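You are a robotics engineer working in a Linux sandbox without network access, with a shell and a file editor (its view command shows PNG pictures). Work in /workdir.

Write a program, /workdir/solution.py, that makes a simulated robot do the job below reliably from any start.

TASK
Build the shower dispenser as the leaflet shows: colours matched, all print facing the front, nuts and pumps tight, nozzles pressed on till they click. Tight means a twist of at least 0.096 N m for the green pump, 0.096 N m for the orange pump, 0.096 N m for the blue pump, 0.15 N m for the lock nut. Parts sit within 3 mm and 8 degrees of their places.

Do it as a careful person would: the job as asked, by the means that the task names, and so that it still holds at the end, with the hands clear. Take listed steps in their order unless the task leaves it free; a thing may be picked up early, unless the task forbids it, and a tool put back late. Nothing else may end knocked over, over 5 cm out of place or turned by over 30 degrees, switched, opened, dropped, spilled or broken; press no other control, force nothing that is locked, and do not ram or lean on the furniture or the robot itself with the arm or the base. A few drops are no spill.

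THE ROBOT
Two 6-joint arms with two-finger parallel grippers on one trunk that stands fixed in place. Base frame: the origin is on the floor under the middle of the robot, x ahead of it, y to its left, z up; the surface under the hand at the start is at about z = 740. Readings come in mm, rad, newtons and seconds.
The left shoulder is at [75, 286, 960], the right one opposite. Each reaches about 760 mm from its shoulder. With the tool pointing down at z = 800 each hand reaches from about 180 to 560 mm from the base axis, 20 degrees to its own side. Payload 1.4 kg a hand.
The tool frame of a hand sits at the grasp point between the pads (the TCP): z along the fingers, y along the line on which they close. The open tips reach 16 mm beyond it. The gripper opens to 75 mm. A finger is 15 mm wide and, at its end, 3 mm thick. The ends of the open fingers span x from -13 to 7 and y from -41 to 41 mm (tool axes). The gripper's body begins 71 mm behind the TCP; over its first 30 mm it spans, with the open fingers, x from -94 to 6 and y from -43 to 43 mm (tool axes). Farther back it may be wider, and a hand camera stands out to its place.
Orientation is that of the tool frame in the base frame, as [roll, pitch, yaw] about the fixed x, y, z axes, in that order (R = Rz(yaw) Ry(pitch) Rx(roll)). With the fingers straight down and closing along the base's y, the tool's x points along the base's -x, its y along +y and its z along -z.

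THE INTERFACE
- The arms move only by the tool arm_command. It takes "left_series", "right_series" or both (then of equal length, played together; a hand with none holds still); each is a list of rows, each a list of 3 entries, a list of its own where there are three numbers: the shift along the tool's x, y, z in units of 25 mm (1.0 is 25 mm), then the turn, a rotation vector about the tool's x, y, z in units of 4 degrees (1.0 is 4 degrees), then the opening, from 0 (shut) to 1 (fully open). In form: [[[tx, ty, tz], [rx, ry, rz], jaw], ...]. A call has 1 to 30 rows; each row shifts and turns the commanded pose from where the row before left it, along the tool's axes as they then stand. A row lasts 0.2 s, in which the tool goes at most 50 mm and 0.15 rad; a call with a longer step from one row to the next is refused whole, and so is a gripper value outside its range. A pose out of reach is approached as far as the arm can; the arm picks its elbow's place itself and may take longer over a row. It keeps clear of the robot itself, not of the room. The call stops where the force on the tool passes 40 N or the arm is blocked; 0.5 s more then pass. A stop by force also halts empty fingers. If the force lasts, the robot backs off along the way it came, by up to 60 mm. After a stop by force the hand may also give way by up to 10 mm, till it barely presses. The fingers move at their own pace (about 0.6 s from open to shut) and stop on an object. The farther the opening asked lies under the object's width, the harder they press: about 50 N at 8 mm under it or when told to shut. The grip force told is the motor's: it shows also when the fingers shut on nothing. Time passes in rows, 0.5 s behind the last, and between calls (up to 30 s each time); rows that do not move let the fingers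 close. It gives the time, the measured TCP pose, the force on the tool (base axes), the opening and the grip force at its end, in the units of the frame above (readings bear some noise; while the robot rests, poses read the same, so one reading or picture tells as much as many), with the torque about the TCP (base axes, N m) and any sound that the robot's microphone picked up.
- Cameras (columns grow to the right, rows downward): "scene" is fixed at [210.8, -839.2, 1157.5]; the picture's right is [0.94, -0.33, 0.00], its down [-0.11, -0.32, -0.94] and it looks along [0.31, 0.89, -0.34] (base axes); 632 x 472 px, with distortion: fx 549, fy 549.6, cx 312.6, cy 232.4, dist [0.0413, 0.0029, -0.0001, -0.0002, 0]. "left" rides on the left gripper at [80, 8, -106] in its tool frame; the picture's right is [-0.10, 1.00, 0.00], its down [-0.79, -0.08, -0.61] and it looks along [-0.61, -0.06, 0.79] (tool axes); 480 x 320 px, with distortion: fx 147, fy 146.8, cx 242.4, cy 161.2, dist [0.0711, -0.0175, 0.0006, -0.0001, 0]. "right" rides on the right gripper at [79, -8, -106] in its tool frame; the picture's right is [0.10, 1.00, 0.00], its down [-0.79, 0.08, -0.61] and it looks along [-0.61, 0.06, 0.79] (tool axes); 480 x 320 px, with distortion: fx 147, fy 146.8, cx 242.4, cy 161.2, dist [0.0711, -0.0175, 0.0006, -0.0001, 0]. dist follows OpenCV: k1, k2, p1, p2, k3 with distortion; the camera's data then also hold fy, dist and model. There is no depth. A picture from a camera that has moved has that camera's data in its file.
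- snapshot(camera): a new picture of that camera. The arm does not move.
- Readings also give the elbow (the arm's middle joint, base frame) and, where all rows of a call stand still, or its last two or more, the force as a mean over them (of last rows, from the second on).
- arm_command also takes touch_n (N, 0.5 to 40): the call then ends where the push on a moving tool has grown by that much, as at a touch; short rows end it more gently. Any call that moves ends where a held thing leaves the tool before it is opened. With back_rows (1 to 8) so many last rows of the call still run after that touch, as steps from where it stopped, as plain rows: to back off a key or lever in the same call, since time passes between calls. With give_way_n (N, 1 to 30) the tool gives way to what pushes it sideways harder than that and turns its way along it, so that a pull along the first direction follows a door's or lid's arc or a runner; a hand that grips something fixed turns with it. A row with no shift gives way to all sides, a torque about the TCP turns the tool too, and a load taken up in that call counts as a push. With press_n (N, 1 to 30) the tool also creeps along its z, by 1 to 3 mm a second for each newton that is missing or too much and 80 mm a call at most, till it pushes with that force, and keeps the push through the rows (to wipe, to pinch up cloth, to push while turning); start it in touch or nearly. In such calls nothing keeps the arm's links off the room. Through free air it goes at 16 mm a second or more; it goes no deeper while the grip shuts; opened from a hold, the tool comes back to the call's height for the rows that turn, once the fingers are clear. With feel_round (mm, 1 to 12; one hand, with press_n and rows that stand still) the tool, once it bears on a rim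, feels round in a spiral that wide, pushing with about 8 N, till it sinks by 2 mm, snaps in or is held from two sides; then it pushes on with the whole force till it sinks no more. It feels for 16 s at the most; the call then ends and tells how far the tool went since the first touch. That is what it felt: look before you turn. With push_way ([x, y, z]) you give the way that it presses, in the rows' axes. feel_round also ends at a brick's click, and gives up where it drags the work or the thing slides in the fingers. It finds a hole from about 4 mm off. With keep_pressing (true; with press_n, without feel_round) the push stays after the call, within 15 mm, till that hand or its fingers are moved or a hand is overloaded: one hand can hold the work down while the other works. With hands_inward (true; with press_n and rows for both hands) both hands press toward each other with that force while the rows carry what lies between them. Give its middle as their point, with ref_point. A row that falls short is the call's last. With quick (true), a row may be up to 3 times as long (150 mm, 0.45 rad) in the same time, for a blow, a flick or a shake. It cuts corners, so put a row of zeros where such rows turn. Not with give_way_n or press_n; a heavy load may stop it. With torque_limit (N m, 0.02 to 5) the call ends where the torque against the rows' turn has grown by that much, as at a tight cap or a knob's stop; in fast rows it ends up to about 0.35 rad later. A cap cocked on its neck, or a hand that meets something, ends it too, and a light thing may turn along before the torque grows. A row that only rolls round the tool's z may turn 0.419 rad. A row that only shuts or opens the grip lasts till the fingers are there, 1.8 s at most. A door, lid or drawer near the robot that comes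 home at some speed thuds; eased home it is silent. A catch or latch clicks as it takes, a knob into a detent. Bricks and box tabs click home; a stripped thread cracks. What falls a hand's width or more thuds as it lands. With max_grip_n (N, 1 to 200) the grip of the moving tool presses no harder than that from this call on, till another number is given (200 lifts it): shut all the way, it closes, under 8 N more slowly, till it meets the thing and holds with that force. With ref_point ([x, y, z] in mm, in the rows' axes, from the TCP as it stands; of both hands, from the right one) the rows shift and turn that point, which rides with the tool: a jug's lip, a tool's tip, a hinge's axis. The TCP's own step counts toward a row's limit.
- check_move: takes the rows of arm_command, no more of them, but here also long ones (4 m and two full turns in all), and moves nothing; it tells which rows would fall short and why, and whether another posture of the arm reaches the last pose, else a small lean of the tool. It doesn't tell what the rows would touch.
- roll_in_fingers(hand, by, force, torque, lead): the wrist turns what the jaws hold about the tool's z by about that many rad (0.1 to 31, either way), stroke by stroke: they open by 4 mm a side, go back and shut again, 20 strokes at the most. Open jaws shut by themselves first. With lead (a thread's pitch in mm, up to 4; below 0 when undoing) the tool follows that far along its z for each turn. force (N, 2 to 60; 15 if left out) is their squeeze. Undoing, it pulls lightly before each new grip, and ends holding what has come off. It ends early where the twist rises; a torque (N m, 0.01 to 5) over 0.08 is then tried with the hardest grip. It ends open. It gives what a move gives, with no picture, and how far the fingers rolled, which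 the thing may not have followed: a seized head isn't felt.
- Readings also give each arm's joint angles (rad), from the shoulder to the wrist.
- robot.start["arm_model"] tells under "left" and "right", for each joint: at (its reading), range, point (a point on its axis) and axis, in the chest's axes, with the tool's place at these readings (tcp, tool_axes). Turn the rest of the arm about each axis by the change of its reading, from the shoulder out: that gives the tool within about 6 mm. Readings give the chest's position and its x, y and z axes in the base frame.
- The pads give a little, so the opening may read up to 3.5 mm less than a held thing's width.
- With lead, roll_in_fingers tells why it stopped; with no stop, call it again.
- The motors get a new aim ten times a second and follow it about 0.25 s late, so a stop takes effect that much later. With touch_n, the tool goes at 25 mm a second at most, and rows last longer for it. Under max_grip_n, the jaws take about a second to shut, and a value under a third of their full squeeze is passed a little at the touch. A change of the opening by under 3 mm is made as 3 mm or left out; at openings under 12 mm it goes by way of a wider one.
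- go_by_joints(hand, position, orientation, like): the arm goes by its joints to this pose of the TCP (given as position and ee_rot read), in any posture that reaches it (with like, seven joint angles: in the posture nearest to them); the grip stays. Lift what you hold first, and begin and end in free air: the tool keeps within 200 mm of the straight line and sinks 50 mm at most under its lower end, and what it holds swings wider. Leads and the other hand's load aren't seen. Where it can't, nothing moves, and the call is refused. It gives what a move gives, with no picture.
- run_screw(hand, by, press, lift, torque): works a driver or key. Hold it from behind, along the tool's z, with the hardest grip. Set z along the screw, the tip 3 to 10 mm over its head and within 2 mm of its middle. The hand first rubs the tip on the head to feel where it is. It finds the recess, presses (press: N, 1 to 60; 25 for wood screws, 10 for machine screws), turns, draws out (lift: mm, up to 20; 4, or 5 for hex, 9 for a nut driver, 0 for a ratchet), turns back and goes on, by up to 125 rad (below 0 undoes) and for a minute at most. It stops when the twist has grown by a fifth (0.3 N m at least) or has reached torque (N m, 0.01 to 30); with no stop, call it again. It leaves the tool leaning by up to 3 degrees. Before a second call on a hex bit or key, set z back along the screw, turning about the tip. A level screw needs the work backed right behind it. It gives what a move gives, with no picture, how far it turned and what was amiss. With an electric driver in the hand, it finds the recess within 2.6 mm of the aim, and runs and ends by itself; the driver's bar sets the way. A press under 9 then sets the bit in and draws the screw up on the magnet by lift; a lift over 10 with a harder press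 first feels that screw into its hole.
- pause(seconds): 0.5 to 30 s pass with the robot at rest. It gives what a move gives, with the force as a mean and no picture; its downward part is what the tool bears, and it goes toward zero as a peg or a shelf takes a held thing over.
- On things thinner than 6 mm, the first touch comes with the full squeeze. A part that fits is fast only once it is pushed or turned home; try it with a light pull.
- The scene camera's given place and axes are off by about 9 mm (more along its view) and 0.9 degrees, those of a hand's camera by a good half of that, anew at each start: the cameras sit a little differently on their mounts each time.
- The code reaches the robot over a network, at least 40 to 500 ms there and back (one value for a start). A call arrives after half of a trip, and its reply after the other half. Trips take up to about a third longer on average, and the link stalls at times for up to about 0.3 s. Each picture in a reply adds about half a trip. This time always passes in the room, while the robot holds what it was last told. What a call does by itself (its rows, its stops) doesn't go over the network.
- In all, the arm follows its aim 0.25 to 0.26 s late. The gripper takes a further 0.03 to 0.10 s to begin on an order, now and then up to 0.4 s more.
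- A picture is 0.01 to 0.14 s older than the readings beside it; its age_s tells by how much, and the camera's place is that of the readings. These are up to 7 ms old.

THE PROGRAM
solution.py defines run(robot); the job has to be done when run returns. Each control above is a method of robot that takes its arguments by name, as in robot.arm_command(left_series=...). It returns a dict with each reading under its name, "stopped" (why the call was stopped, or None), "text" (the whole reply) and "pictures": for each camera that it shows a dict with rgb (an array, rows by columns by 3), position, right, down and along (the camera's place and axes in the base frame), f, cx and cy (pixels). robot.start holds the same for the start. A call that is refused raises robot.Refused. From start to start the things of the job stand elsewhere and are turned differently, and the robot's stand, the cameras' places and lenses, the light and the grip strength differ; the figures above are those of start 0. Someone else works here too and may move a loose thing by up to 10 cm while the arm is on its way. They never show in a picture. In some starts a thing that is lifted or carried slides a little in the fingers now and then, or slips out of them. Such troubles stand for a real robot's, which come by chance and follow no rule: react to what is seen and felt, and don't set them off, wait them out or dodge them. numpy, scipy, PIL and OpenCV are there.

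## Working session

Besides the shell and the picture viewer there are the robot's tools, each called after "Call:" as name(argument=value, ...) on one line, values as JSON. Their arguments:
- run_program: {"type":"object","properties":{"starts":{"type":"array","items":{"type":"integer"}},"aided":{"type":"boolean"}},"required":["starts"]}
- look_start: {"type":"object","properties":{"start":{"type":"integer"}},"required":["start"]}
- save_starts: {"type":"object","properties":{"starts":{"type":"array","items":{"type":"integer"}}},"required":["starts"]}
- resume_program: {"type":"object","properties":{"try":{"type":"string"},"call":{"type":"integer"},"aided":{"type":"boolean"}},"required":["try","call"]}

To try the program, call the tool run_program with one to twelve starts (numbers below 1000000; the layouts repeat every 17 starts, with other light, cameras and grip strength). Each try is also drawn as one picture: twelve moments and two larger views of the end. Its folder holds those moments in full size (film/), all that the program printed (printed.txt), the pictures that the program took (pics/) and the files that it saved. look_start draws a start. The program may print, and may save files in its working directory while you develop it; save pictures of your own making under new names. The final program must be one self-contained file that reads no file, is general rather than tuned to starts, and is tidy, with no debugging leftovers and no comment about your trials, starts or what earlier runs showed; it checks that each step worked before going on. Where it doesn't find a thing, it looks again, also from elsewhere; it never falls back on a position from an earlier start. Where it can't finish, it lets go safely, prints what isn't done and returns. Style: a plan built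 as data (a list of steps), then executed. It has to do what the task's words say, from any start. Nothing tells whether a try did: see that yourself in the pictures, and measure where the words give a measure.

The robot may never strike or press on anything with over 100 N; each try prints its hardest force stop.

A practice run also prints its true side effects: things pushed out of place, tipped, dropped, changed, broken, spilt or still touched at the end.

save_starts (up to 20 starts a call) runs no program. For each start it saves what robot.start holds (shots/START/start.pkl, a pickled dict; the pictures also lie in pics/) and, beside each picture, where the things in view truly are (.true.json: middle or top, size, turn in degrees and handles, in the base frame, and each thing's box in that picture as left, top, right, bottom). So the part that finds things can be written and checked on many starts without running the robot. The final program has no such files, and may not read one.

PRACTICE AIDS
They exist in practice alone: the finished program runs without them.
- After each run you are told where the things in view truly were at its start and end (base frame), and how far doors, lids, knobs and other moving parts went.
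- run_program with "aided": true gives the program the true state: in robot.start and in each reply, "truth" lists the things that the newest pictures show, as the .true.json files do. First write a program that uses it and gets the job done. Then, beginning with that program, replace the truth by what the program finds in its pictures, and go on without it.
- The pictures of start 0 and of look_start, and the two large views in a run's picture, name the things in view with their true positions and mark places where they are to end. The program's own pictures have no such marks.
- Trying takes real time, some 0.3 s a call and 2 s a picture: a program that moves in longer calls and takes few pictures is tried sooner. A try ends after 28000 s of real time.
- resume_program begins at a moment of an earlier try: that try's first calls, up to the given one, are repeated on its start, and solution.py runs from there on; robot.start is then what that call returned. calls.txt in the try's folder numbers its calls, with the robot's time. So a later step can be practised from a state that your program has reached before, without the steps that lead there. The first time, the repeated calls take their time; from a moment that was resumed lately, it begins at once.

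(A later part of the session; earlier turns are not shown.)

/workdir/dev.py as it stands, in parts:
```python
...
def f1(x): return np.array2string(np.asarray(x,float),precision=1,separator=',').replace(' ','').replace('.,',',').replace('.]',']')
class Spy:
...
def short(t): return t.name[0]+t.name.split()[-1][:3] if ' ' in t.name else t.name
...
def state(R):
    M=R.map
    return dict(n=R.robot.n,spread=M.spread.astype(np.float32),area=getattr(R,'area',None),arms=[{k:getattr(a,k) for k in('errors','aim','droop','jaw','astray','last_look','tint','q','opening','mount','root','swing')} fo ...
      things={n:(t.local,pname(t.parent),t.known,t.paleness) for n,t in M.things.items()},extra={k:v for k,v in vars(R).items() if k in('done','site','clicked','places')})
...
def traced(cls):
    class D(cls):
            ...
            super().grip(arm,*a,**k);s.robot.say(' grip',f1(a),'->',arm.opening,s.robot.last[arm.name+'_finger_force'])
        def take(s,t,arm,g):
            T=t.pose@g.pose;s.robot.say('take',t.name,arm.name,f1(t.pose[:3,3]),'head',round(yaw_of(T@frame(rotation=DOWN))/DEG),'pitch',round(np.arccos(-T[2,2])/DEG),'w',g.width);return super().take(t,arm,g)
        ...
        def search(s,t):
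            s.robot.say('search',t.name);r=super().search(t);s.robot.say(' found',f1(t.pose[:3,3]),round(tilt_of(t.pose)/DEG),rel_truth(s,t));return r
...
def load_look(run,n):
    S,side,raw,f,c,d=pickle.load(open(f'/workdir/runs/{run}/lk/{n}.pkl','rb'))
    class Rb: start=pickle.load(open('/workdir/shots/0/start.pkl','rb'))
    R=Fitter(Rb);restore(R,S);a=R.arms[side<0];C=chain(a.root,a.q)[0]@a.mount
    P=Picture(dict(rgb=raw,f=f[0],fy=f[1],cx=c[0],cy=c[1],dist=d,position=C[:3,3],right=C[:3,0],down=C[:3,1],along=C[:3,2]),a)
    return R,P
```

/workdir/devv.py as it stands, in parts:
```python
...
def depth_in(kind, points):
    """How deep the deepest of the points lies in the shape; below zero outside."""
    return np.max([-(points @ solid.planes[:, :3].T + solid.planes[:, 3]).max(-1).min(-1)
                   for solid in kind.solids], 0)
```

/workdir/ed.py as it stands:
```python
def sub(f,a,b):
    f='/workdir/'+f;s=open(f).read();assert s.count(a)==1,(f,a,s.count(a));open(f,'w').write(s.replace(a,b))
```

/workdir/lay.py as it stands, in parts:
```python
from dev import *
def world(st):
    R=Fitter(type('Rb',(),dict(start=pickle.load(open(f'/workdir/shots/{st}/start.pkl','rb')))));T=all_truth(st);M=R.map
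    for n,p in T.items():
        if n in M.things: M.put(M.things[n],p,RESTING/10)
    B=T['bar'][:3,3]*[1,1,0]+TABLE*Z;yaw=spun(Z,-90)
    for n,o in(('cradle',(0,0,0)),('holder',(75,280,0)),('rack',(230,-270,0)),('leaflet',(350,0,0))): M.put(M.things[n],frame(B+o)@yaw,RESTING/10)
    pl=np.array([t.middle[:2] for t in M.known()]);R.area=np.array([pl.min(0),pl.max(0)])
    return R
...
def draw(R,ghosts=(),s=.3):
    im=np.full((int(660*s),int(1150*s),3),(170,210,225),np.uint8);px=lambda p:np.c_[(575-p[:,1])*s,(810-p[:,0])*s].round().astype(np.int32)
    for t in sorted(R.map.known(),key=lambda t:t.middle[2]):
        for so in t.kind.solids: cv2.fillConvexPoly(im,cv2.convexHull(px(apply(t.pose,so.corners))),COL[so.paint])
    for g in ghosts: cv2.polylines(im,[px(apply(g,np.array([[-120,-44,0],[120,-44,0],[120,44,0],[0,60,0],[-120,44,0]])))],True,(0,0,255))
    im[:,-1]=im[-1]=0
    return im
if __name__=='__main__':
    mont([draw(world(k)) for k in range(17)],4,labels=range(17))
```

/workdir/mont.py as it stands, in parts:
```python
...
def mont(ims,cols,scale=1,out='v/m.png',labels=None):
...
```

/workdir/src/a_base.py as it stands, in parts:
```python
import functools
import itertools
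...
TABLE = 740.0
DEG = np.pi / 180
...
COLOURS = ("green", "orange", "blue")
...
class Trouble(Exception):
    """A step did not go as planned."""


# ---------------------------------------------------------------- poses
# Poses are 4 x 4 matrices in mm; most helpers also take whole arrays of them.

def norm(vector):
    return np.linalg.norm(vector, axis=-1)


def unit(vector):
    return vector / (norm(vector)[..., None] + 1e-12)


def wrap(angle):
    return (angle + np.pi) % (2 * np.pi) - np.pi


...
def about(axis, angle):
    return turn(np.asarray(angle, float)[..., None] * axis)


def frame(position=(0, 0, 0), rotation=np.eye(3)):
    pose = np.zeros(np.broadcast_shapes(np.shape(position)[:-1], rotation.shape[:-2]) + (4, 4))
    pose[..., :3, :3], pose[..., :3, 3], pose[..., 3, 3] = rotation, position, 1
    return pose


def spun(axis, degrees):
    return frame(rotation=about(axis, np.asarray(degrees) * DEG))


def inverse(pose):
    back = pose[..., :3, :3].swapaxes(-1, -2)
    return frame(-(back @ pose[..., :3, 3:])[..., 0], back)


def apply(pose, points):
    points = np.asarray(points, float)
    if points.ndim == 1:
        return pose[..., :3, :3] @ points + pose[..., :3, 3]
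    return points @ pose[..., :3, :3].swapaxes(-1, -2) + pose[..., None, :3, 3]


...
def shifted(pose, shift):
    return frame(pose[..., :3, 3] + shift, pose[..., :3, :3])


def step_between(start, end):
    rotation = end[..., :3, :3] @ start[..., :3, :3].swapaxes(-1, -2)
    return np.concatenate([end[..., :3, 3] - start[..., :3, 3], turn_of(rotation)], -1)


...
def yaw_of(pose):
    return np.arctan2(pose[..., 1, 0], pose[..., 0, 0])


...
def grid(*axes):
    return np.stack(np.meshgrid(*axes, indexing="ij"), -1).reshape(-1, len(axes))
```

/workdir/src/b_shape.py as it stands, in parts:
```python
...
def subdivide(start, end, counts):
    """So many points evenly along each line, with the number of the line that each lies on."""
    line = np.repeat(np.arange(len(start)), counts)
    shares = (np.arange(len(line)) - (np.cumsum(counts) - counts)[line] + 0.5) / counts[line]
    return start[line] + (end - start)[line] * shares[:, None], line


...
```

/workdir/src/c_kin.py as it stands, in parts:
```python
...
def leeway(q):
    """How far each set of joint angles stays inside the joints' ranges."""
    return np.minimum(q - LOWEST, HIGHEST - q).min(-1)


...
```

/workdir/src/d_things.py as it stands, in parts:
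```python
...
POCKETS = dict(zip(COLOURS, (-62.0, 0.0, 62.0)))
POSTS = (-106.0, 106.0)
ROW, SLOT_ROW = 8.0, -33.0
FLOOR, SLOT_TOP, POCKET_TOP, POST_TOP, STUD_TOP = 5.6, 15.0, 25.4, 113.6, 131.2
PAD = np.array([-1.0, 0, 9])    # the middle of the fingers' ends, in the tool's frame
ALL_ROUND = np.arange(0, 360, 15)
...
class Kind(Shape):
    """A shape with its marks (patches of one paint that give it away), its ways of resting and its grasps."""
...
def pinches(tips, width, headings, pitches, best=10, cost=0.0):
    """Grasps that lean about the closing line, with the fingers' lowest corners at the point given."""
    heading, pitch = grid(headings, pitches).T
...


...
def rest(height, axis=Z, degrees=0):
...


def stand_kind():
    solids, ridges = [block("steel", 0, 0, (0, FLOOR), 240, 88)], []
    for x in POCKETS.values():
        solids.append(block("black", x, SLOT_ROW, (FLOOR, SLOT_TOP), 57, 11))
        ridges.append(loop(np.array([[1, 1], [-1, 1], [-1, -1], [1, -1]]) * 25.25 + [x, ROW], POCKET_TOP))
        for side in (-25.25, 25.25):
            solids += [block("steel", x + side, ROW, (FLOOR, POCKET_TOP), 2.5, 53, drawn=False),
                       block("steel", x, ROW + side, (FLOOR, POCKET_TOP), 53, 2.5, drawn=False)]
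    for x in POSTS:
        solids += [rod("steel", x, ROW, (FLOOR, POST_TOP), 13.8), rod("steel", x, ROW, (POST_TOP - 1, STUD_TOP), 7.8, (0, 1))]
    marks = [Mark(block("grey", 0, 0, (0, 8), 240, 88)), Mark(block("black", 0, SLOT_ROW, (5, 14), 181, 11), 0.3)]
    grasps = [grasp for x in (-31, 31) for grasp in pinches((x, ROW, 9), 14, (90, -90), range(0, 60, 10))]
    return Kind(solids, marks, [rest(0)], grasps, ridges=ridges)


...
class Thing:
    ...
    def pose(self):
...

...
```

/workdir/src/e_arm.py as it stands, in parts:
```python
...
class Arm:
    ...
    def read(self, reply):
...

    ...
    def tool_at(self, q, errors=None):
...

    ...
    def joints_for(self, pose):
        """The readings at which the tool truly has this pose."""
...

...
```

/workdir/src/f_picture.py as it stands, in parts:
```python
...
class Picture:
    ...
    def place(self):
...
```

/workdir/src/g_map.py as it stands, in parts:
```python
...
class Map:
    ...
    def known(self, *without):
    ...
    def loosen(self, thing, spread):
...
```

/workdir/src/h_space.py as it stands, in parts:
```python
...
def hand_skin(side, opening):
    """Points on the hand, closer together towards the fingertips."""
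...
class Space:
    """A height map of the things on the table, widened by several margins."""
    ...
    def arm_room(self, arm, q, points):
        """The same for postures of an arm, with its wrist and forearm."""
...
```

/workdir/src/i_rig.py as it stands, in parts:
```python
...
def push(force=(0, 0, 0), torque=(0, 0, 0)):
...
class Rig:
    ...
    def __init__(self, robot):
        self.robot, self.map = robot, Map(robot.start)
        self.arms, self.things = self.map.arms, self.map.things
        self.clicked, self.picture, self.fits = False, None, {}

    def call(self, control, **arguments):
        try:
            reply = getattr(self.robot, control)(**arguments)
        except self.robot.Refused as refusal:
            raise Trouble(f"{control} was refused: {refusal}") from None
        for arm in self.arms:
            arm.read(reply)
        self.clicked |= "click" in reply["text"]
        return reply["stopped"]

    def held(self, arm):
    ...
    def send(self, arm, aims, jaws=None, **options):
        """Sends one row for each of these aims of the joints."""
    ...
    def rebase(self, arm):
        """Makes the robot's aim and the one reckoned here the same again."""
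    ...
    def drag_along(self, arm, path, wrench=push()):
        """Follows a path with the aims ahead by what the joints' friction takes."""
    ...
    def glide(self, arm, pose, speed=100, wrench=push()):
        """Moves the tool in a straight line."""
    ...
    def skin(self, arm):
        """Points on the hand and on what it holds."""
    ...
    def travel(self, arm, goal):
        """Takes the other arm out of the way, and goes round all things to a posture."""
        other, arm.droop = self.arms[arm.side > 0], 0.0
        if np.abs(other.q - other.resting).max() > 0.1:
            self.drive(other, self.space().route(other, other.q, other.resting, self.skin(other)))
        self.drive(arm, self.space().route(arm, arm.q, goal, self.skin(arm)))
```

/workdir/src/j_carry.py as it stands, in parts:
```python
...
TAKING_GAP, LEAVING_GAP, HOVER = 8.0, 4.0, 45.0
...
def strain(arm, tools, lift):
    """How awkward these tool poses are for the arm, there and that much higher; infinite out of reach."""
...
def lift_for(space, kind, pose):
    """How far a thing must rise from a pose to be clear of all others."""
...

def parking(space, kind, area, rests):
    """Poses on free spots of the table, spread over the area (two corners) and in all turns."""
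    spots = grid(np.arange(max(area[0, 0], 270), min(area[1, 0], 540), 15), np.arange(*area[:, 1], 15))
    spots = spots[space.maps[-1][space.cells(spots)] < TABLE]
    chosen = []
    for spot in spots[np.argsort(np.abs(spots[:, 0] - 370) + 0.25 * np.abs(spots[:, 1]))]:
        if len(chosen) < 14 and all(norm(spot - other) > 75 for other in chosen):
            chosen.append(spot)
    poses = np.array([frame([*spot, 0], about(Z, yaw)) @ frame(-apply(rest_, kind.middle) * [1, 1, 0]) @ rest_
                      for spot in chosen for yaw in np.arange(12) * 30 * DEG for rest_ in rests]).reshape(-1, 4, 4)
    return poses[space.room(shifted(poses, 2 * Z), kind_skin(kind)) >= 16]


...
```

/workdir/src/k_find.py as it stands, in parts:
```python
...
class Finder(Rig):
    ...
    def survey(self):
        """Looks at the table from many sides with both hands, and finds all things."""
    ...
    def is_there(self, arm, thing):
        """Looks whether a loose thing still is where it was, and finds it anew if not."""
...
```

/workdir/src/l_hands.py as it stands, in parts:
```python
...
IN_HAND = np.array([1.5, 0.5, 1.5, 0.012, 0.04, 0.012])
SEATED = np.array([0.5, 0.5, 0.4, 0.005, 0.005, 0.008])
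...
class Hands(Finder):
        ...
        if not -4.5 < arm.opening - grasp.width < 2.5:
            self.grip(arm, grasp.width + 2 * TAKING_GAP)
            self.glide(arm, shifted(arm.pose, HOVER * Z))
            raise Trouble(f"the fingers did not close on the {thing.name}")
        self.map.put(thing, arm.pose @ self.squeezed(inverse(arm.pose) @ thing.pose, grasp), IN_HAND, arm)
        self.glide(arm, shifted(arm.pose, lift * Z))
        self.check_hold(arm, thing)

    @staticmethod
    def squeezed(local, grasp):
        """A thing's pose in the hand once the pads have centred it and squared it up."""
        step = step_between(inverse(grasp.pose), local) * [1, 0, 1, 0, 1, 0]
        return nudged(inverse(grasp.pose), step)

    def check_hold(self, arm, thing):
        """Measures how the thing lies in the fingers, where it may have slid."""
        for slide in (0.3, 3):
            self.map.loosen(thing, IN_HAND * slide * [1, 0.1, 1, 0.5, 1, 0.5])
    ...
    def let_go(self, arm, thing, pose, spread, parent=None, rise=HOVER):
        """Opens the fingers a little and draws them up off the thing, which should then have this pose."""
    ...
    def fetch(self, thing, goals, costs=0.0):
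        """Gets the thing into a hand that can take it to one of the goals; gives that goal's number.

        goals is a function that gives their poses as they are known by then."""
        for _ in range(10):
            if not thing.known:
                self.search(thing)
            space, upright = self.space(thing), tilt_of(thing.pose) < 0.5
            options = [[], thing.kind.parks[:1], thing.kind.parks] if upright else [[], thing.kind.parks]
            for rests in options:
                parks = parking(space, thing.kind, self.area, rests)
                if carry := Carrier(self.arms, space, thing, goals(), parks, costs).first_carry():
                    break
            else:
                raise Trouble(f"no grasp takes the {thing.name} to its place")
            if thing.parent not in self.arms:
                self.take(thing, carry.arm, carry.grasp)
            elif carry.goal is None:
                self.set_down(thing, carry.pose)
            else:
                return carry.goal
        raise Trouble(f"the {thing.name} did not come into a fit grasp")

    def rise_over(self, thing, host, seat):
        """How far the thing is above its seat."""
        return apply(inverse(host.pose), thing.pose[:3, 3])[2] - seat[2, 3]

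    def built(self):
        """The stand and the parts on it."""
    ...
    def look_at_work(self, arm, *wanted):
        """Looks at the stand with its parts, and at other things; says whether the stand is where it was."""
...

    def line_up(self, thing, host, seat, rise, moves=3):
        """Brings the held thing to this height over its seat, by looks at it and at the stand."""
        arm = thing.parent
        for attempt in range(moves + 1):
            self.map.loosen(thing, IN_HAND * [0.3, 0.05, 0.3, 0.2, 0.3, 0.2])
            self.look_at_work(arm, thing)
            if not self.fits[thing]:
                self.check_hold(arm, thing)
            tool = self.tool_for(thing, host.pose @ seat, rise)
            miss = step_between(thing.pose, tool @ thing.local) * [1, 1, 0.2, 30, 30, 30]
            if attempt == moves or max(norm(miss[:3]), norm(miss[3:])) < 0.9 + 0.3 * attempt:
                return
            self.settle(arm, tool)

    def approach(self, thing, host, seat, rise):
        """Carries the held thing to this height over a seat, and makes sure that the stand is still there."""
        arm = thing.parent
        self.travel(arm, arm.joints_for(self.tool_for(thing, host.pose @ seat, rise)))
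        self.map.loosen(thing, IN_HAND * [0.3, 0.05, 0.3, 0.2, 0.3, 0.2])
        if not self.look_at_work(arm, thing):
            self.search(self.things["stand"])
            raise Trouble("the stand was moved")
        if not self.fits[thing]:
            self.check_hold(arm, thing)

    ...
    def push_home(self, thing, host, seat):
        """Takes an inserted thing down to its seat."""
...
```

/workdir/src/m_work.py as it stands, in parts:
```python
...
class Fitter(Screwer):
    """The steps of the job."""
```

View /workdir/v/m.png

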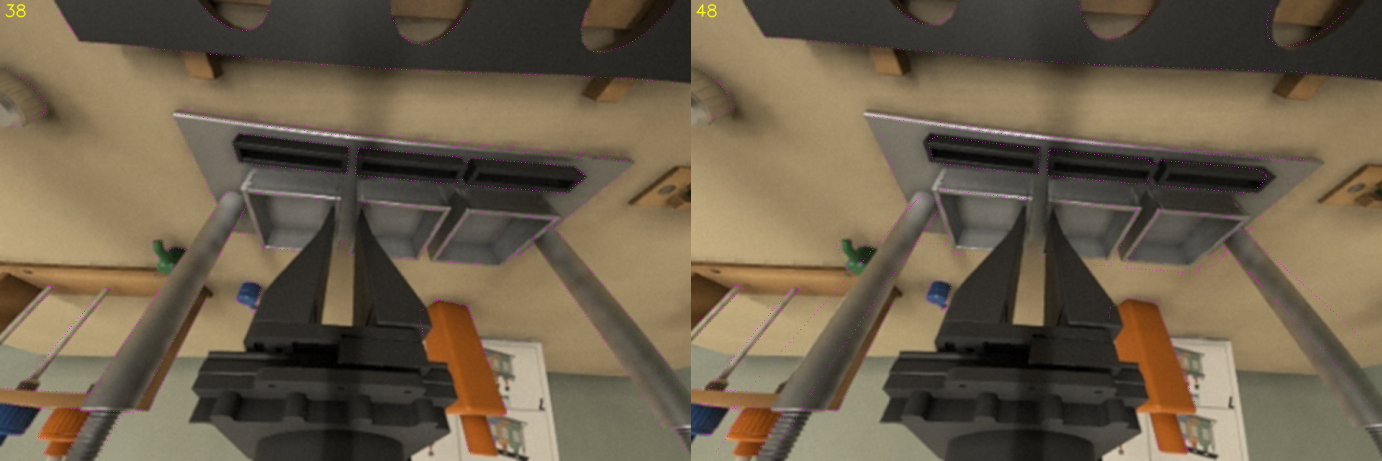

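```bash
cd /workdir; rm src/m_work.py; cat > src/m_slide.py <<'EOF'


# ---------------------------------------------------------------- sliding the stand
# A place of the stand is x, y and yaw.

FOOT = np.array([120.0, 44.0])
FACING, NEAREST, FARTHEST = -90 * DEG, 398.0, 512.0
SLIDING_FORCE = 3.5     # N, while the hand bears part of the stand's weight
FIXTURES = ("leaflet", "rack", "holder", "cradle", "bar")


def pose_at(places):
    return frame(places * [1, 1, 0] + TABLE * Z, about(Z, places[..., 2]))


def footprint(thing):
    """Points round the thing as seen from above."""
    corners = apply(thing.pose, thing.kind.corners)[:, :2]
    corners = corners[ConvexHull(corners).vertices]
    ends = np.roll(corners, 1, 0)
    return subdivide(corners, ends, np.ceil(norm(ends - corners) / 12).astype(int))[0]


def gaps(places, points):
    """How far each point lies from the stand's foot at each place."""
    x, y = np.moveaxis(np.float32(points - places[..., None, :2]), -1, 0)
    cos, sin = np.float32(np.cos(places[..., 2:])), np.float32(np.sin(places[..., 2:]))
    return np.hypot(np.maximum(np.abs(cos * x + sin * y) - FOOT[0], 0), np.maximum(np.abs(cos * y - sin * x) - FOOT[1], 0))


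def site_cost(places):
    """How poorly the hands can work on the stand there: it must face them, neither too near nor too far."""
    x, y, skew = places[..., 0], places[..., 1], np.abs(wrap(places[..., 2] - FACING))
    fit = (skew < 18 * DEG) & (x > NEAREST + 60 * skew) & (x < FARTHEST)
    return np.where(fit, ((x - NEAREST) / 70) ** 2 + np.abs(y) / 400 + 2 * skew, np.inf)


class SlidePlan:
    """The cheapest way of the stand to a good site: shift, spin, shift; and the loose things in that way."""

    def __init__(self, stand, fixed, loose):
        self.fixed, self.prints = len(fixed), [footprint(thing) for thing in fixed + loose]
        start = np.r_[stand.pose[:2, 3], yaw_of(stand.pose)]
        self.at_start = self.sweep(start, start, 1)
        spots = grid(np.arange(NEAREST + 14, 600, 14), np.arange(-210, 211, 14), [0.0])
        best, self.corners, self.in_way = site_cost(start), np.array([start]), []
        for spin in (wrap(FACING - start[2]) + np.array([0, 2, -2]) * np.pi):
            if abs(spin) > 1.4 * np.pi:
                continue
            sites, pivots = spots + Z * (start[2] + spin), np.vstack([start, spots + Z * start[2]])
            at_site = self.sweep(sites, sites, 1) - 13
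            usable = np.isfinite(site_cost(sites) + self.crowding(at_site, np.inf))
            sites, at_site = sites[usable], at_site[usable]
            turning = np.minimum(self.sweep(start, pivots, 10), self.sweep(pivots, pivots + Z * spin, 2 + int(abs(spin) * 10)))
            effort = 1.2 + abs(spin) / 3 + norm(pivots - start) / 300 + np.maximum(pivots[:, 0] - 470, 0) / 100
            for k in np.argsort(effort + self.crowding(turning, self.at_start))[:25]:
                turned = pivots[k] + Z * spin
                clear = np.minimum(np.minimum(turning[k], self.sweep(turned, sites, 10)), at_site)
                costs = effort[k] + norm(sites - turned) / 300 + site_cost(sites) + self.crowding(clear, self.at_start)
                if costs.min(initial=np.inf) < best:
                    best, self.corners = costs.min(), np.array([start, pivots[k], turned, sites[costs.argmin()]])
                    self.in_way = [thing for thing, gap in zip(loose, clear[costs.argmin(), self.fixed:]) if gap < 14]
        if not np.isfinite(best):
            raise Trouble("there is no room to slide the stand to a good site")

    def sweep(self, start, end, count):
        """The least gap to each thing along straight ways."""
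        places = np.linspace(*np.broadcast_arrays(start, end), count)
        return np.stack([gaps(places, points).min((0, -1)) for points in self.prints], -1)

    def crowding(self, clear, at_start):
        """Each loose thing in the way costs a carry; a fixed one bars it."""
        barred = (clear < np.minimum(7, at_start - 1))[..., :self.fixed].any(-1)
        cost = 2 * np.exp(-clear[..., :self.fixed] / 9).sum(-1)
        return np.where(barred, np.inf, cost + np.exp(-np.maximum(clear[..., self.fixed:] - 14, 0) / 4).sum(-1))

    def places(self):
        """Places along the way, one for each row."""
        counts = (norm(np.diff(self.corners, axis=0) * [1, 1, 140]) / 11).round().astype(int)
        return np.vstack([self.corners[0], subdivide(self.corners[:-1], self.corners[1:], counts)[0], self.corners[-1]])


class Slider(Hands):
    """Slides the stand, which is too heavy to lift, to where the hands can work on it."""

    def slide_stand(self, step):
        stand = self.things[step.part]
        for _ in range(14):
            loose = [thing for thing in self.map.known(stand) if thing.name.endswith(("flask", "nut", "nozzle"))]
            plan = SlidePlan(stand, [thing for thing in self.map.known() if thing.name in FIXTURES], loose)
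            if plan.in_way:
                self.put_aside(plan.in_way[0], lambda spots: gaps(plan.places(), spots).min(0) > 65)
            elif len(plan.corners) > 1:
                self.slide_along(stand, plan.places())
            else:
                return
        raise Trouble("the stand did not get to its site")

    def longest_hold(self, stand, poses):
        """The arm and grasp that take the stand farthest along these poses, and how far."""
        space, choices = self.space(stand), []
        for arm, grasp in itertools.product(self.arms, stand.kind.grasps):
            tools = poses @ grasp.pose
            costs = strain(arm, tools, HOVER)
            count = np.argmin(np.r_[np.isfinite(costs), False])
            room = space.arm_room(arm, arm.joints_for(tools[:count]), hand_skin(arm.side, 30))
            count = np.argmin(np.r_[room >= 6, False])
            if count > 1:
                choices.append((count + 8 * (count == len(poses)) - 3 * grasp.cost - 2 * costs[:count].mean(), arm, grasp, count))
        if not choices:
            raise Trouble("no grasp can slide the stand")
        return max(choices, key=lambda choice: choice[0])[1:]

    def slide_along(self, stand, places):
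        """Grips the wall between two pockets and slides the stand as far along these places as that grip allows."""
        arm, grasp, count = self.longest_hold(stand, pose_at(places))
        if not self.close_on(stand, arm, grasp):
            return
        poses = pose_at(places[:count])
        tools = poses @ inverse(poses[0]) @ arm.pose
        corners = apply(poses, grid([-1, 1], [-1, 1], [0]) * [*FOOT, 0])
        forces = unit(np.diff(corners, axis=0)) * SLIDING_FORCE / 4
        torques = np.cross(corners[1:] - apply(tools[1:], PAD)[:, None], forces) * Z / 1000
        self.ease(arm, arm.pose)
        self.drag_along(arm, arm.joints_for(tools[1:]), np.concatenate([forces, torques], -1).sum(1))
        self.let_go(arm, stand, pose_at(np.r_[stand.pose[:2, 3], yaw_of(stand.pose)]), RESTING * [0.3, 0.3, 1, 1, 1, 0.3])
        self.is_there(arm, stand)
EOF
cat > src/n_screw.py <<'EOF'


# ---------------------------------------------------------------- screwing and pressing

Thread = namedtuple("Thread", "width height newtons twist turns")
Winding = namedtuple("Winding", "arm pitch heading arc")
STROKE_GAP, STROKE_PACE = 3.0, 22.0     # mm on each side, and degrees for each row
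IDLE_TWIST = 0.08                       # N m that the wrist's own friction may show


def grasps_round(axis, width, headings, pitch):
    return axis @ np.array([grasp.pose for grasp in pinches((0, 0, 0), width, headings, [pitch])])


class Fastener(Slider):
    """Turns nuts and pumps tight, stroke by stroke, and presses nozzles on."""

    def winding(self, axis, width):
        """The arm, lean and first heading that allow the longest clockwise stroke about an axis."""
        space, headings, choices = self.space(), np.arange(0, -360, -7.5), []
        for arm, pitch in itertools.product(self.arms, (0, 10, 20, 30, 40)):
            tools = grasps_round(axis, width, headings, pitch)
            q = arm.joints_for(tools)
            free = (leeway(q) > 0.07) & (leeway(arm.joints_for(shifted(tools, HOVER * Z))) > 0.03)
            free[free] = space.arm_room(arm, q[free], hand_skin(arm.side, round(width + 2 * STROKE_GAP))) >= 1
            runs = np.array([np.argmin(np.r_[np.roll(free, -k), False]) for k in range(len(free))])
            choices.append(Winding(arm, pitch, headings[runs.argmax()], 7.5 * (runs.max() - 1)))
        best = max(choices, key=lambda choice: choice.arc - 1.5 * choice.pitch + 25 * (choice.arm is self.busy))
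        if best.arc < 45:
            raise Trouble("no hand can turn there")
        return best

    def stroke(self, axis, thread, winding, back, arc):
        """Opens, turns back by so much, grips and turns on; the fingers slip before the thread takes harm.

        Gives the twist in N m at the stroke's end."""
        arm, pitch, heading, _ = winding
        returning = np.linspace(back, 0, 2 + int(back / STROKE_PACE))
        turning = np.r_[np.linspace(0, arc - 10, 2 + int(arc / STROKE_PACE)), arc - 3, arc]
        aims, jaws = [arm.aim], []
        for turns, down, jaw in ((returning, 0, (thread.width + 2 * STROKE_GAP) / 75), (turning, 2, 0.0)):
            path = arm.joints_for(grasps_round(axis, thread.width, heading - turns, pitch))
            lead = self.lead(arm, path[1:], push(-down * Z)) + FRICTION * np.tanh(np.diff(path, axis=0) / 0.0005)
            aims += [aims[-1], *(path[1:] + lead)]
            jaws += [jaw] * len(path)
        arm.jaw = 0.0
        self.send(arm, aims[1:], jaws, quick=True, max_grip_n=thread.newtons)
        if abs(arm.opening - thread.width) > 3:
            raise Trouble("the fingers lost the thing that they were to turn")
        return (STIFFNESS[5] * (arm.q - arm.aim)[5] + arm.wrench[5]) / 2 - IDLE_TWIST

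    def screw_down(self, thing, host, seat, thread):
        """Turns a part that sits on its thread until the twist shows twice that it is tight."""
        axis = seat @ frame(thread.height * Z)
        winding = self.winding(host.pose @ axis, thread.width)
        arm = winding.arm
        first = grasps_round(axis, thread.width, [winding.heading], winding.pitch)[0]
        arm.jaw = (thread.width + 2 * TAKING_GAP) / 75
        self.travel(arm, arm.joints_for(shifted(host.pose @ first, HOVER * Z)))
        self.check_work(arm)
        self.glide(arm, shifted(host.pose @ first, (HOVER - 10) * Z))
        self.ease(arm, host.pose @ first, speed=50)
        arc, turned, firm = 0, 0, 0
        while firm < 2 and turned < 360 * (thread.turns + 2.5):
            back, arc = arc, 45 if firm else winding.arc
            firm = firm + 1 if self.stroke(host.pose @ axis, thread, winding, back, arc) > thread.twist else 0
            turned += arc
        self.let_go(arm, thing, host.pose @ seat, SEATED, host)
        if firm < 2:
            raise Trouble(f"the {thing.name} did not come tight")

    def press_on(self, thing):
        """Presses the held part down, harder and harder, until it clicks."""
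        arm, self.clicked = thing.parent, False
        path, force = np.tile(arm.q, (4, 1)), 0
        for newtons in (16, 24, 31, 38, 45):
            self.follow(arm, path, self.lead(arm, path, np.outer(np.linspace(force, newtons, 5)[1:], push(-Z))))
            force = newtons
            if self.clicked:
                return
        self.relax(arm)
        self.glide(arm, shifted(arm.pose, 25 * Z))
        raise Trouble(f"the {thing.name} did not click")
EOF
cat > src/o_job.py <<'EOF'


# ---------------------------------------------------------------- the job

# A part goes to one of its seats in its host's frame. On the way down it passes rims at these heights over
# the seat, and stops at its entry, from where it is screwed or pressed home.
Step = namedtuple("Step", "action part host seats rims entry thread peek", defaults=(None, None, (), 0.0, None, 0.0))
NUT_THREAD = Thread(width=21.4, height=4.0, newtons=200, twist=0.15, turns=6.2)
PUMP_THREAD = Thread(width=31.8, height=101.0, newtons=21, twist=0.096, turns=2.0)
TRIES = 4


def seats_at(x, y, z, yaws=(0,)):
    return frame((x, y, z)) @ spun(Z, yaws)


PLAN = [
    [Step("slide_stand", "stand")],
    [Step("set_in", f"{colour} flask", "stand", seats_at(x, ROW, FLOOR), (POCKET_TOP - FLOOR,))
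     for colour, x in POCKETS.items()],
    [Step("set_in", f"{colour} nameplate", "stand", seats_at(x, SLOT_ROW, FLOOR), (SLOT_TOP - FLOOR,))
     for colour, x in POCKETS.items()],
    [Step("set_in", "bar", "stand", seats_at(0, ROW, POST_TOP, (0, 180)), (22.0,), peek=55.0)],
    [Step("screw_on", f"{which} nut", "stand", seats_at(x, ROW, POST_TOP + 6, ALL_ROUND), (11.8,), 7.5, NUT_THREAD)
     for which, x in zip(("first", "second"), POSTS)],
    [Step("screw_on", f"{colour} pump", f"{colour} flask", seats_at(0, 0, 18.6, ALL_ROUND), (111.4, 13.4), 6.2, PUMP_THREAD)
     for colour in COLOURS],
    [Step("click_on", f"{colour} nozzle", f"{colour} pump", seats_at(0, 0, 124), (10.0,), 5.8) for colour in COLOURS],
]


class Builder(Fastener):
    """Carries out the plan, and tidies up after a step that went wrong."""

    def bring(self, step):
        """Fetches the step's part and lowers it past its rims; gives the part, its host and its seat."""
        thing, host = self.things[step.part], self.things[step.host]
        entries = shifted(step.seats, step.entry * Z)
        choice = self.fetch(thing, lambda: host.pose @ entries)
        entry, rims = entries[choice], np.array(step.rims) - step.entry
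        self.approach(thing, host, frame(-step.peek * Y) @ entry, rims[0] + 16)
        for rim in rims:
            self.insert(thing, host, entry, rim)
        return thing, host, step.seats[choice]

    def leave_seated(self, thing, host, seat, spread=SEATED):
        arm = thing.parent
        self.let_go(arm, thing, host.pose @ seat, spread, host)
        self.check_seated(arm, thing, seat)

    def check_seated(self, arm, thing, seat):
        """Looks whether a part sits in its place."""
        self.map.loosen(thing, SEATED * [1, 1, 3, 1, 1, 1])
        self.look_at_work(arm, thing)
        miss = step_between(seat, thing.local)
        if not self.fits[thing] or norm(miss[:3]) > 2.8 or norm(miss[3:]) > 6 * DEG:
            raise Trouble(f"the {thing.name} is not seen in its place")

    def set_in(self, step):
        thing, host, seat = self.bring(step)
        self.push_home(thing, host, seat)
        self.leave_seated(thing, host, seat)

    def screw_on(self, step):
        thing, host = self.things[step.part], self.things[step.host]
        if thing.parent is not host:
            self.bring(step)
            self.let_go(thing.parent, thing, host.pose @ shifted(step.seats[0], step.entry * Z), SEATED, host)
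        self.screw_down(thing, host, step.seats[0], step.thread)
        self.check_seated(self.busy, thing, step.seats[0])

    def click_on(self, step):
        thing, host, seat = self.bring(step)
        self.press_on(thing)
        self.leave_seated(thing, host, seat, SEATED * [1, 1, 1, 1, 1, 5])

    def recover(self):
        """Gets the hands into a known state."""
        for arm in self.arms:
            if arm.astray:
                self.rebase(arm)

    def clear_hands(self, but=None):
        for arm in self.arms:
            load = self.held(arm)
            if load and load.name != but:
                self.put_aside(load)

    def carry_out(self, plan):
        """Does the stages in their order, and the steps of a stage in any; gives the steps not done."""
        left = [step for stage in plan for step in stage]
        for stage in plan:
            queue = [(step, 1) for step in stage]
            while queue:
                step, attempt = queue.pop(0)
                try:
                    self.recover()
                    self.clear_hands(but=step.part)
                    getattr(self, step.action)(step)
                    left = [other for other in left if other is not step]
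                except Trouble as trouble:
                    print(f"{step.part}, attempt {attempt}: {trouble}")
                    if attempt == TRIES:
                        return left
                    queue.insert(0 if attempt % 2 else len(queue), (step, attempt + 1))
        return left

    def withdraw(self):
        self.recover()
        self.clear_hands()
        self.travel(self.busy, self.busy.resting)


def run(robot):
    builder = Builder(robot)
    builder.survey()
    left = builder.carry_out(PLAN)
    builder.withdraw()
    print("Not done: " + ", ".join(step.part for step in left) if left else "The dispenser is built.")
EOF
python3 - <<'EOF'
from ed import sub
sub('src/i_rig.py','''self.clicked |= "click" in reply["text"]''','''self.clicked |= any(sound in reply["text"] for sound in ("click", "snap"))''')
sub('src/i_rig.py','''self.clicked, self.picture, self.fits = False, None, {}''','''self.busy, self.clicked, self.picture, self.fits = self.arms[0], False, None, {}''')
sub('src/i_rig.py','''        other, arm.droop = self.arms[arm.side > 0], 0.0
''','''        self.busy, other, arm.droop = arm, self.arms[arm.side > 0], 0.0
''')
sub('src/d_things.py','''pinches((x, ROW, 9), 14, (90, -90), range(0, 60, 10))]
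    return Kind(solids, marks, [rest(0)], grasps, ridges=ridges)''','''pinches((x, ROW, 10), 14, (90, -90), range(-20, 60, 10))]
    return Kind(solids, marks, [rest(0)], grasps, weight=9.0, ridges=ridges)''')
sub('src/j_carry.py','''def parking(space, kind, area, rests):''','''def parking(space, kind, area, rests, allowed=None):''')
sub('src/j_carry.py','''    chosen = []
''','''    spots, chosen = spots[allowed(spots)] if allowed else spots, []
''')
s=open('src/l_hands.py').read()
a=s.index('    def take(');b=s.index('    @staticmethod\n    def squeezed')
s=s[:a]+'''    def close_on(self, thing, arm, grasp):
        """Grips a thing and says so; does nothing more if a look shows that it lies elsewhere."""
        before, arm.jaw = thing.pose, min((grasp.width + 2 * TAKING_GAP) / 75, 1.0)
        self.travel(arm, arm.joints_for(shifted(thing.pose @ grasp.pose, HOVER * Z)))
        if not self.is_there(arm, thing) or norm(step_between(before, thing.pose) * [1, 1, 1, 50, 50, 50]) > 12:
            return False
        if norm((thing.pose @ grasp.pose - arm.pose)[:2, 3]) > 3:
            self.glide(arm, shifted(thing.pose @ grasp.pose, (HOVER - 10) * Z))
        self.ease(arm, thing.pose @ grasp.pose, speed=50)
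        self.grip(arm, 0)
        if not -4.5 < arm.opening - grasp.width < 2.5:
            self.grip(arm, grasp.width + 2 * TAKING_GAP)
            self.glide(arm, shifted(arm.pose, HOVER * Z))
            raise Trouble(f"the fingers did not close on the {thing.name}")
        self.map.put(thing, arm.pose @ self.squeezed(inverse(arm.pose) @ thing.pose, grasp), IN_HAND, arm)
        return True

    def take(self, thing, arm, grasp):
        """Grips and lifts a thing, unless it has been moved."""
        lift = lift_for(self.space(thing), thing.kind, thing.pose)
        if self.close_on(thing, arm, grasp):
            self.glide(arm, shifted(arm.pose, lift * Z))
            self.check_hold(arm, thing)

'''+s[b:]
open('src/l_hands.py','w').write(s)
sub('src/l_hands.py','''    def rise_over(''','''    def put_aside(self, thing, allowed=None):
        """Moves a thing to a free spot of the table; allowed is a function that says which spots may be used."""
        for rests in (thing.kind.parks[:1], thing.kind.parks):
            spots = parking(self.space(thing), thing.kind, self.area, rests, allowed)
            with contextlib.suppress(NoGrasp):
                choice = self.fetch(thing, lambda: spots, norm(spots[:, :3, 3] - thing.middle) / 400)
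                return self.set_down(thing, spots[choice])
        raise Trouble(f"there is no spot for the {thing.name}")

    def rise_over(''')
sub('src/l_hands.py','raise Trouble(f"no grasp takes','raise NoGrasp(f"no grasp takes')
sub('src/a_base.py','''import functools''','''import contextlib
import functools''')
sub('src/a_base.py','''    """A step did not go as planned."""
''','''    """A step did not go as planned."""


class NoGrasp(Trouble):
    """No chain of grasps takes a thing to where it is wanted."""
''')
sub('src/l_hands.py','''    def line_up(''','''    def check_work(self, arm, *wanted):
        """Makes sure that the stand is still there, and finds it anew if not."""
        if not self.look_at_work(arm, *wanted):
            self.search(self.things["stand"])
            raise Trouble("the stand was moved")

    def line_up(''')
sub('src/l_hands.py','''        if not self.look_at_work(arm, thing):
            self.search(self.things["stand"])
            raise Trouble("the stand was moved")
        if not self.fits''','''        self.check_work(arm, thing)
        if not self.fits''')
sub('dev.py','R=Fitter(Rb)','R=Builder(Rb)')
sub('lay.py','def world(st):\n    R=Fitter(','def world(st,cls=Builder):\n    R=cls(')
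EOF
cat > dry.py <<'EOF'
# kinematic dry run of the whole job on the true layouts
from lay import *
class Dry(Builder):
    t=0;looks=0;log=None;hits=None;width=0
    def call(s,c,**a): s.t+=.75;return None
    def look(s,arm,*w): s.t+=.4;s.looks+=1;s.fits={t:1 for t in s.things.values()};return True
    def follow(s,arm,path,lead):
        path=np.array(path);n=len(path);s.t+=.75+.2*n
        if leeway(path).min()<0: s.log.append(f'LIMIT{leeway(path).min():.2f}')
        if s.check:
            pts=s.skin(arm)[::3];qs=np.vstack([arm.q,path]);qs=np.vstack([qs[1:],(qs[1:]+qs[:-1])/2]);W=apply(arm.tool_at(qs),pts).reshape(-1,3);nh=len(hand_skin(arm.side,30))//3
            hand=np.tile(np.arange(len(pts))<nh-30,len(qs))
            for th in s.map.known():
                if th.parent is arm: continue
                m=(norm(W-th.middle)<th.kind.radius)&(hand|s.moving)
                if m.any() and (d:=depth_in(th.kind,apply(inverse(th.pose),W[m])))>.3: s.log.append(f'HIT {short(th)} {d:.0f}')
        arm.q=arm.aim=path[-1]
    moving=False;check=False
    def drive(s,*a,**k): s.moving=True;super().drive(*a,**k);s.moving=False
    def ease(s,arm,pose,*a,**k):
        if pose[2,3]<arm.pose[2,3]-1 and (l:=s.held(arm)) and hasattr(s,'floor'): pose=shifted(pose,Z*max(0,s.floor-(pose@l.local)[2,3]))
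        super().ease(arm,pose,*a,**k)
    def insert(s,t,h,seat,d): s.floor=(h.pose@seat)[2,3];super().insert(t,h,seat,d)
    def relax(s,arm): s.t+=1.1
    def grip(s,arm,o,n=200): arm.jaw=o/75;arm.opening=o if o else s.width;s.t+=1.2
    def close_on(s,t,arm,g):
        s.width=g.width;s.floor=TABLE;T=t.pose@g.pose;s.log.append(f"{short(t)}:{arm.name[0].upper()}{round(np.arccos(-T[2,2])/DEG)}")
        arm.opening=min(g.width+16,75);return super().close_on(t,arm,g)
    def set_down(s,t,p): s.log.append('park');s.floor=p[2,3];super().set_down(t,p)
    def slide_along(s,st,pl): s.ghosts+=list(pose_at(pl[::3]));super().slide_along(st,pl);s.log.append(f'>{f1(st.pose[:2,3].round())}{yaw_of(st.pose)/DEG:.0f}')
    def winding(s,a,w): r=super().winding(a,w);s.log.append(f'w{r.arm.name[0].upper()}{r.pitch}/{r.arc:.0f}');s.turned=0;r.arm.opening=w+16;return r
    def stroke(s,axis,th,w,back,arc):
        s.turned+=arc;s.t+=2.4+.2*(back+arc)/22;w.arm.opening=th.width;w.arm.q=w.arm.aim=w.arm.joints_for(grasps_round(axis,th.width,[w.heading-arc],w.pitch)[0]);return s.turned>360*th.turns
    def press_on(s,t): s.t+=3
def dry(st,check=False,edit=None,stages=None):
    R=world(st,Dry);R.log=[];R.ghosts=[];R.check=check;t0=time.time()
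    for a in R.arms: a.q=a.aim=a.resting;a.astray=False
    if edit: edit(R)
    im0=R
    left=R.carry_out(PLAN[:stages])
    print(st,f'{R.t:.0f}s {R.looks}pics cpu{time.time()-t0:.0f}',*R.log,'LEFT' if left else '',*[s.part for s in left[:1]],flush=True);return R
if __name__=='__main__':
    sts=eval(sys.argv[1]);stages=int(sys.argv[2]);ims=[]
    for st in sts:
        R=dry(st,len(sys.argv)>3,stages=stages);ims.append(draw(R,R.ghosts))
    mont(ims,4,labels=list(sts))
EOF
python3 dry.py "range(17)" 1
```

```text
0 63s 8pics cpu4 bnoz:R20 park stand:R10 >[510,-28]-128 stand:R10 >[440,-56]-90 
1 0s 0pics cpu1 
2 74s 8pics cpu5 bfla:R35 park stand:L20 >[510,-14]-43 stand:R20 >[440,-0]-90 
3 61s 8pics cpu4 fnut:R10 park stand:R10 >[510,-98]-133 stand:R10 >[440,-112]-90 
4 38s 6pics cpu3 bfla:R25 park stand:R10 >[440,-42]-90 
5 24s 2pics cpu1 stand:L40 >[440,-42]-90 
6 64s 8pics cpu4 fnut:R10 park stand:R20 >[510,-42]-132 stand:R10 >[440,-42]-90 
7 69s 10pics cpu8 gfla:R25 park ofla:L25 park stand:L50 >[449,-140]-90 
8 89s 12pics cpu5 fnut:R10 park bnoz:R10 park stand:L20 >[552,56]-34 stand:L20 >[482,14]-90 
9 41s 6pics cpu2 bnoz:R20 park stand:R30 >[440,70]-90 
10 22s 2pics cpu1 stand:R20 >[426,-42]-90 
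11 44s 6pics cpu3 gfla:L25 park stand:L30 >[412,-84]-90 
12 23s 2pics cpu1 stand:L40 >[482,-42]-90 
13 50s 4pics cpu3 stand:L20 >[426,-42]-61 stand:R10 >[440,-42]-90 
14 65s 10pics cpu4 fnut:R10 park gfla:L25 park stand:L10 >[426,42]-90 
15 0s 0pics cpu1 
16 18s 2pics cpu1 stand:R10 >[412,-42]-90 
```

```bash
cd /workdir; (timeout 560 python3 dry.py "range(0,17,2)" 7 c > v/o1.txt 2>&1 &) ; timeout 560 python3 dry.py "range(1,17,2)" 7 c > v/o2.txt 2>&1; sleep 15; cat v/o1.txt v/o2.txt | cut -c1-420 | awk '!s[$0]++' | grep -v "attempt [234]"
```

```text
orange flask, attempt 1: no free way for the left arm
0 155s 24pics cpu13 bnoz:R20 park stand:R10 >[510,-28]-128 stand:R10 >[440,-56]-90 gfla:L25 ofla:L35 park bfla:L35 ofla:L25 LEFT orange flask
2 824s 95pics cpu18 bfla:R35 park stand:L20 >[510,-14]-43 stand:R20 >[440,-0]-90 gfla:L35 ofla:L35 bfla:R25 gnam:L50 onam:L45 bnam:L45 bar:L20 fnut:L20 wL0/232 snut:R10 wR0/232 gpum:R40 wL10/225 opum:R30 wR20/158 bpum:R30 wR10/225 gnoz:R20 park gnoz:L20 onoz:R30 bnoz:R40 
4 779s 89pics cpu15 bfla:R25 park stand:R10 >[440,-42]-90 gfla:L25 ofla:L25 bfla:R25 gnam:L50 onam:L45 bnam:L45 bar:R10 fnut:R30 wL10/225 snut:R40 wR0/232 gpum:R30 wL10/188 opum:R30 wR10/218 bpum:R30 wR0/232 gnoz:R30 onoz:R15 bnoz:R20 
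6 819s 95pics cpu16 fnut:R10 park stand:R20 >[510,-42]-132 stand:R10 >[440,-42]-90 gfla:L50 ofla:L25 bfla:L15 park bfla:R25 gnam:L50 onam:L45 bnam:L45 bar:R20 fnut:R30 wL10/225 snut:R10 wR0/232 gpum:R30 wL10/188 opum:R30 wR10/218 bpum:R30 wR0/232 gnoz:R40 onoz:R40 bnoz:R30 
8 826s 99pics cpu19 fnut:R10 park bnoz:R10 park stand:L20 >[552,56]-34 stand:L20 >[482,14]-90 gfla:L65 park gfla:L25 ofla:L25 bfla:L65 gnam:L50 onam:L45 bnam:L45 bar:L30 fnut:L20 wL10/225 snut:R20 wR10/202 gpum:R40 wL10/158 opum:R40 wR30/120 bpum:R40 wR20/150 gnoz:R40 onoz:R40 bnoz:R30 
blue flask, attempt 1: no free way for the left arm
10 89s 14pics cpu9 stand:R20 >[426,-42]-90 gfla:L25 ofla:L25 bfla:L35 LEFT blue flask
12 786s 89pics cpu14 stand:L40 >[482,-42]-90 gfla:L25 ofla:L35 bfla:R25 park bfla:R25 gnam:L50 onam:L45 bnam:L45 bar:R30 fnut:R40 wL20/158 snut:R20 wR10/218 gpum:R40 wR30/120 opum:R40 wR20/142 bpum:R40 wR10/210 gnoz:R30 onoz:R40 bnoz:R30 
14 793s 93pics cpu16 fnut:R10 park gfla:L25 park stand:L10 >[426,42]-90 gfla:L25 ofla:L25 bfla:L25 gnam:L50 onam:L45 bnam:L45 bar:L10 fnut:L20 wL0/225 snut:R10 wR0/232 gpum:R40 wL0/232 opum:R30 wL10/218 bpum:R30 wR10/225 gnoz:L30 onoz:R30 bnoz:R20 
16 89s 14pics cpu10 stand:R10 >[412,-42]-90 gfla:L15 ofla:L35 bfla:L25 LEFT blue flask
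1 704s 83pics cpu15 gfla:R25 ofla:R25 bfla:R35 gnam:R50 onam:R50 bnam:R50 bar:R10 fnut:R10 wR0/232 snut:R10 wR0/232 gpum:R30 wR0/225 opum:R30 wR0/232 bpum:R30 wR0/232 gnoz:R10 onoz:R20 bnoz:R20 
green flask, attempt 1: no free way for the left arm
3 177s 28pics cpu13 fnut:R10 park stand:R10 >[510,-98]-133 stand:R10 >[440,-112]-90 gfla:L25 park ofla:L15 park ofla:R25 bfla:R25 gfla:L25 LEFT green flask
5 737s 85pics cpu16 stand:L40 >[440,-42]-90 gfla:L25 ofla:L35 bfla:L35 gnam:L50 onam:L45 bnam:L45 bar:R20 fnut:R30 wL10/225 snut:R30 wR0/232 gpum:R30 wL10/188 opum:R30 wR10/218 bpum:R30 wR0/232 gnoz:R40 onoz:R20 bnoz:R20 
7 836s 101pics cpu21 gfla:R25 park ofla:L25 park stand:L50 >[449,-140]-90 gfla:R15 ofla:R25 bfla:L15 park bfla:R25 gnam:R50 onam:R50 bnam:R50 bar:R10 fnut:R20 wR10/202 snut:R15 wR0/225 gpum:R30 wR10/225 opum:R30 wR0/225 bpum:R30 wR0/232 gnoz:R50 onoz:R10 park onoz:R10 bnoz:R30 
9 110s 18pics cpu10 bnoz:R20 park stand:R30 >[440,70]-90 gfla:L25 ofla:L15 bfla:L25 LEFT blue flask
11 829s 101pics cpu18 gfla:L25 park stand:L30 >[412,-84]-90 gfla:L25 ofla:L25 bfla:R50 gnam:L20 park gnam:L50 onam:L10 park onam:L45 bnam:L20 park bnam:R45 bar:R10 fnut:R20 wL10/225 snut:R10 wR0/232 gpum:R30 wR10/225 opum:R20 wR0/225 bpum:R20 wR0/225 gnoz:R40 onoz:R40 bnoz:R10 
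13 859s 103pics cpu17 stand:L20 >[426,-42]-61 stand:R10 >[440,-42]-90 gfla:L25 ofla:L25 bfla:R25 gnam:L20 park gnam:L50 onam:L10 park onam:L45 bnam:L20 park bnam:R45 bar:R10 fnut:R30 wL10/225 snut:R10 wR0/232 gpum:R30 wL10/188 opum:R30 wR10/218 bpum:R30 wR0/232 gnoz:R30 onoz:R15 park onoz:R20 bnoz:R30 
15 861s 99pics cpu15 gfla:L25 ofla:R50 bfla:R25 gnam:L10 park gnam:L50 onam:L10 park onam:L50 bnam:L0 park bnam:R45 bar:L40 fnut:R40 wL20/158 snut:R20 wR10/142 gpum:R40 wL30/142 opum:R40 wR30/120 bpum:R30 wR20/135 gnoz:R40 onoz:R10 park onoz:R30 bnoz:R30 
```

```bash
cd /workdir; cat > t3.py <<'EOF'
from dry import *
orig=Space.route
def route(s,arm,a,b,pts):
    try: return orig(s,arm,a,b,pts)
    except Trouble:
        print('from',a,arm.tool_at(a)[:3,3],'to',b,arm.tool_at(b)[:3,3],s.arm_room(arm,np.array([a,b]),pts))
        for q in(a,b):
            pose=arm.tool_at(q);inward=unit((arm.root-pose[:3,3])*[1,1,0]);mv=grid([0,35,70,110,160,220],[0,50,120,-60]);f=arm.joints_for(shifted(pose,mv[:,:1]*Z+mv[:,1:]*inward))
            print((leeway(f)).reshape(6,4).T.round(2));print(s.arm_room(arm,f,pts).reshape(6,4).T)
        sys.exit()
Space.route=route
dry(16,stages=2)
EOF
python3 t3.py
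```

```text
from [ 0.06  0.23  0.29 -0.98  0.1   0.21] [447.4  328.62 910.43] to [-0.85  0.84 -0.63 -0.68  0.02  0.06] [ 416.55 -100.66  906.83] [16. 10.]
[[ 0.94  0.8   0.66  0.5   0.28 -0.09]
 [ 0.96  0.82  0.68  0.52  0.32  0.03]
 [ 0.74  0.79  0.65  0.49  0.3   0.05]
 [ 0.86  0.73  0.59  0.41  0.13 -0.19]]
[[16. 16. 16. 16. 16. 16.]
 [16. 16. 16. 16. 16. 16.]
 [10. 16. 16. 16. 16. 16.]
 [16. 16. 16. 16. 16. 16.]]
[[ 0.52  0.33 -0.07 -0.18 -0.18 -0.18]
 [ 0.81  0.67  0.53  0.33 -0.18 -0.18]
 [ 0.93  0.8   0.66  0.5   0.27 -0.22]
 [-0.18 -0.18 -0.18 -0.18 -0.18 -0.18]]
[[10. 10. 10. 10. 16. 16.]
 [ 0.  0.  1. 10. 16. 16.]
 [16. 16. 16. 16. 16. 16.]
 [ 0.  0.  3. 10. 10. 16.]]
```

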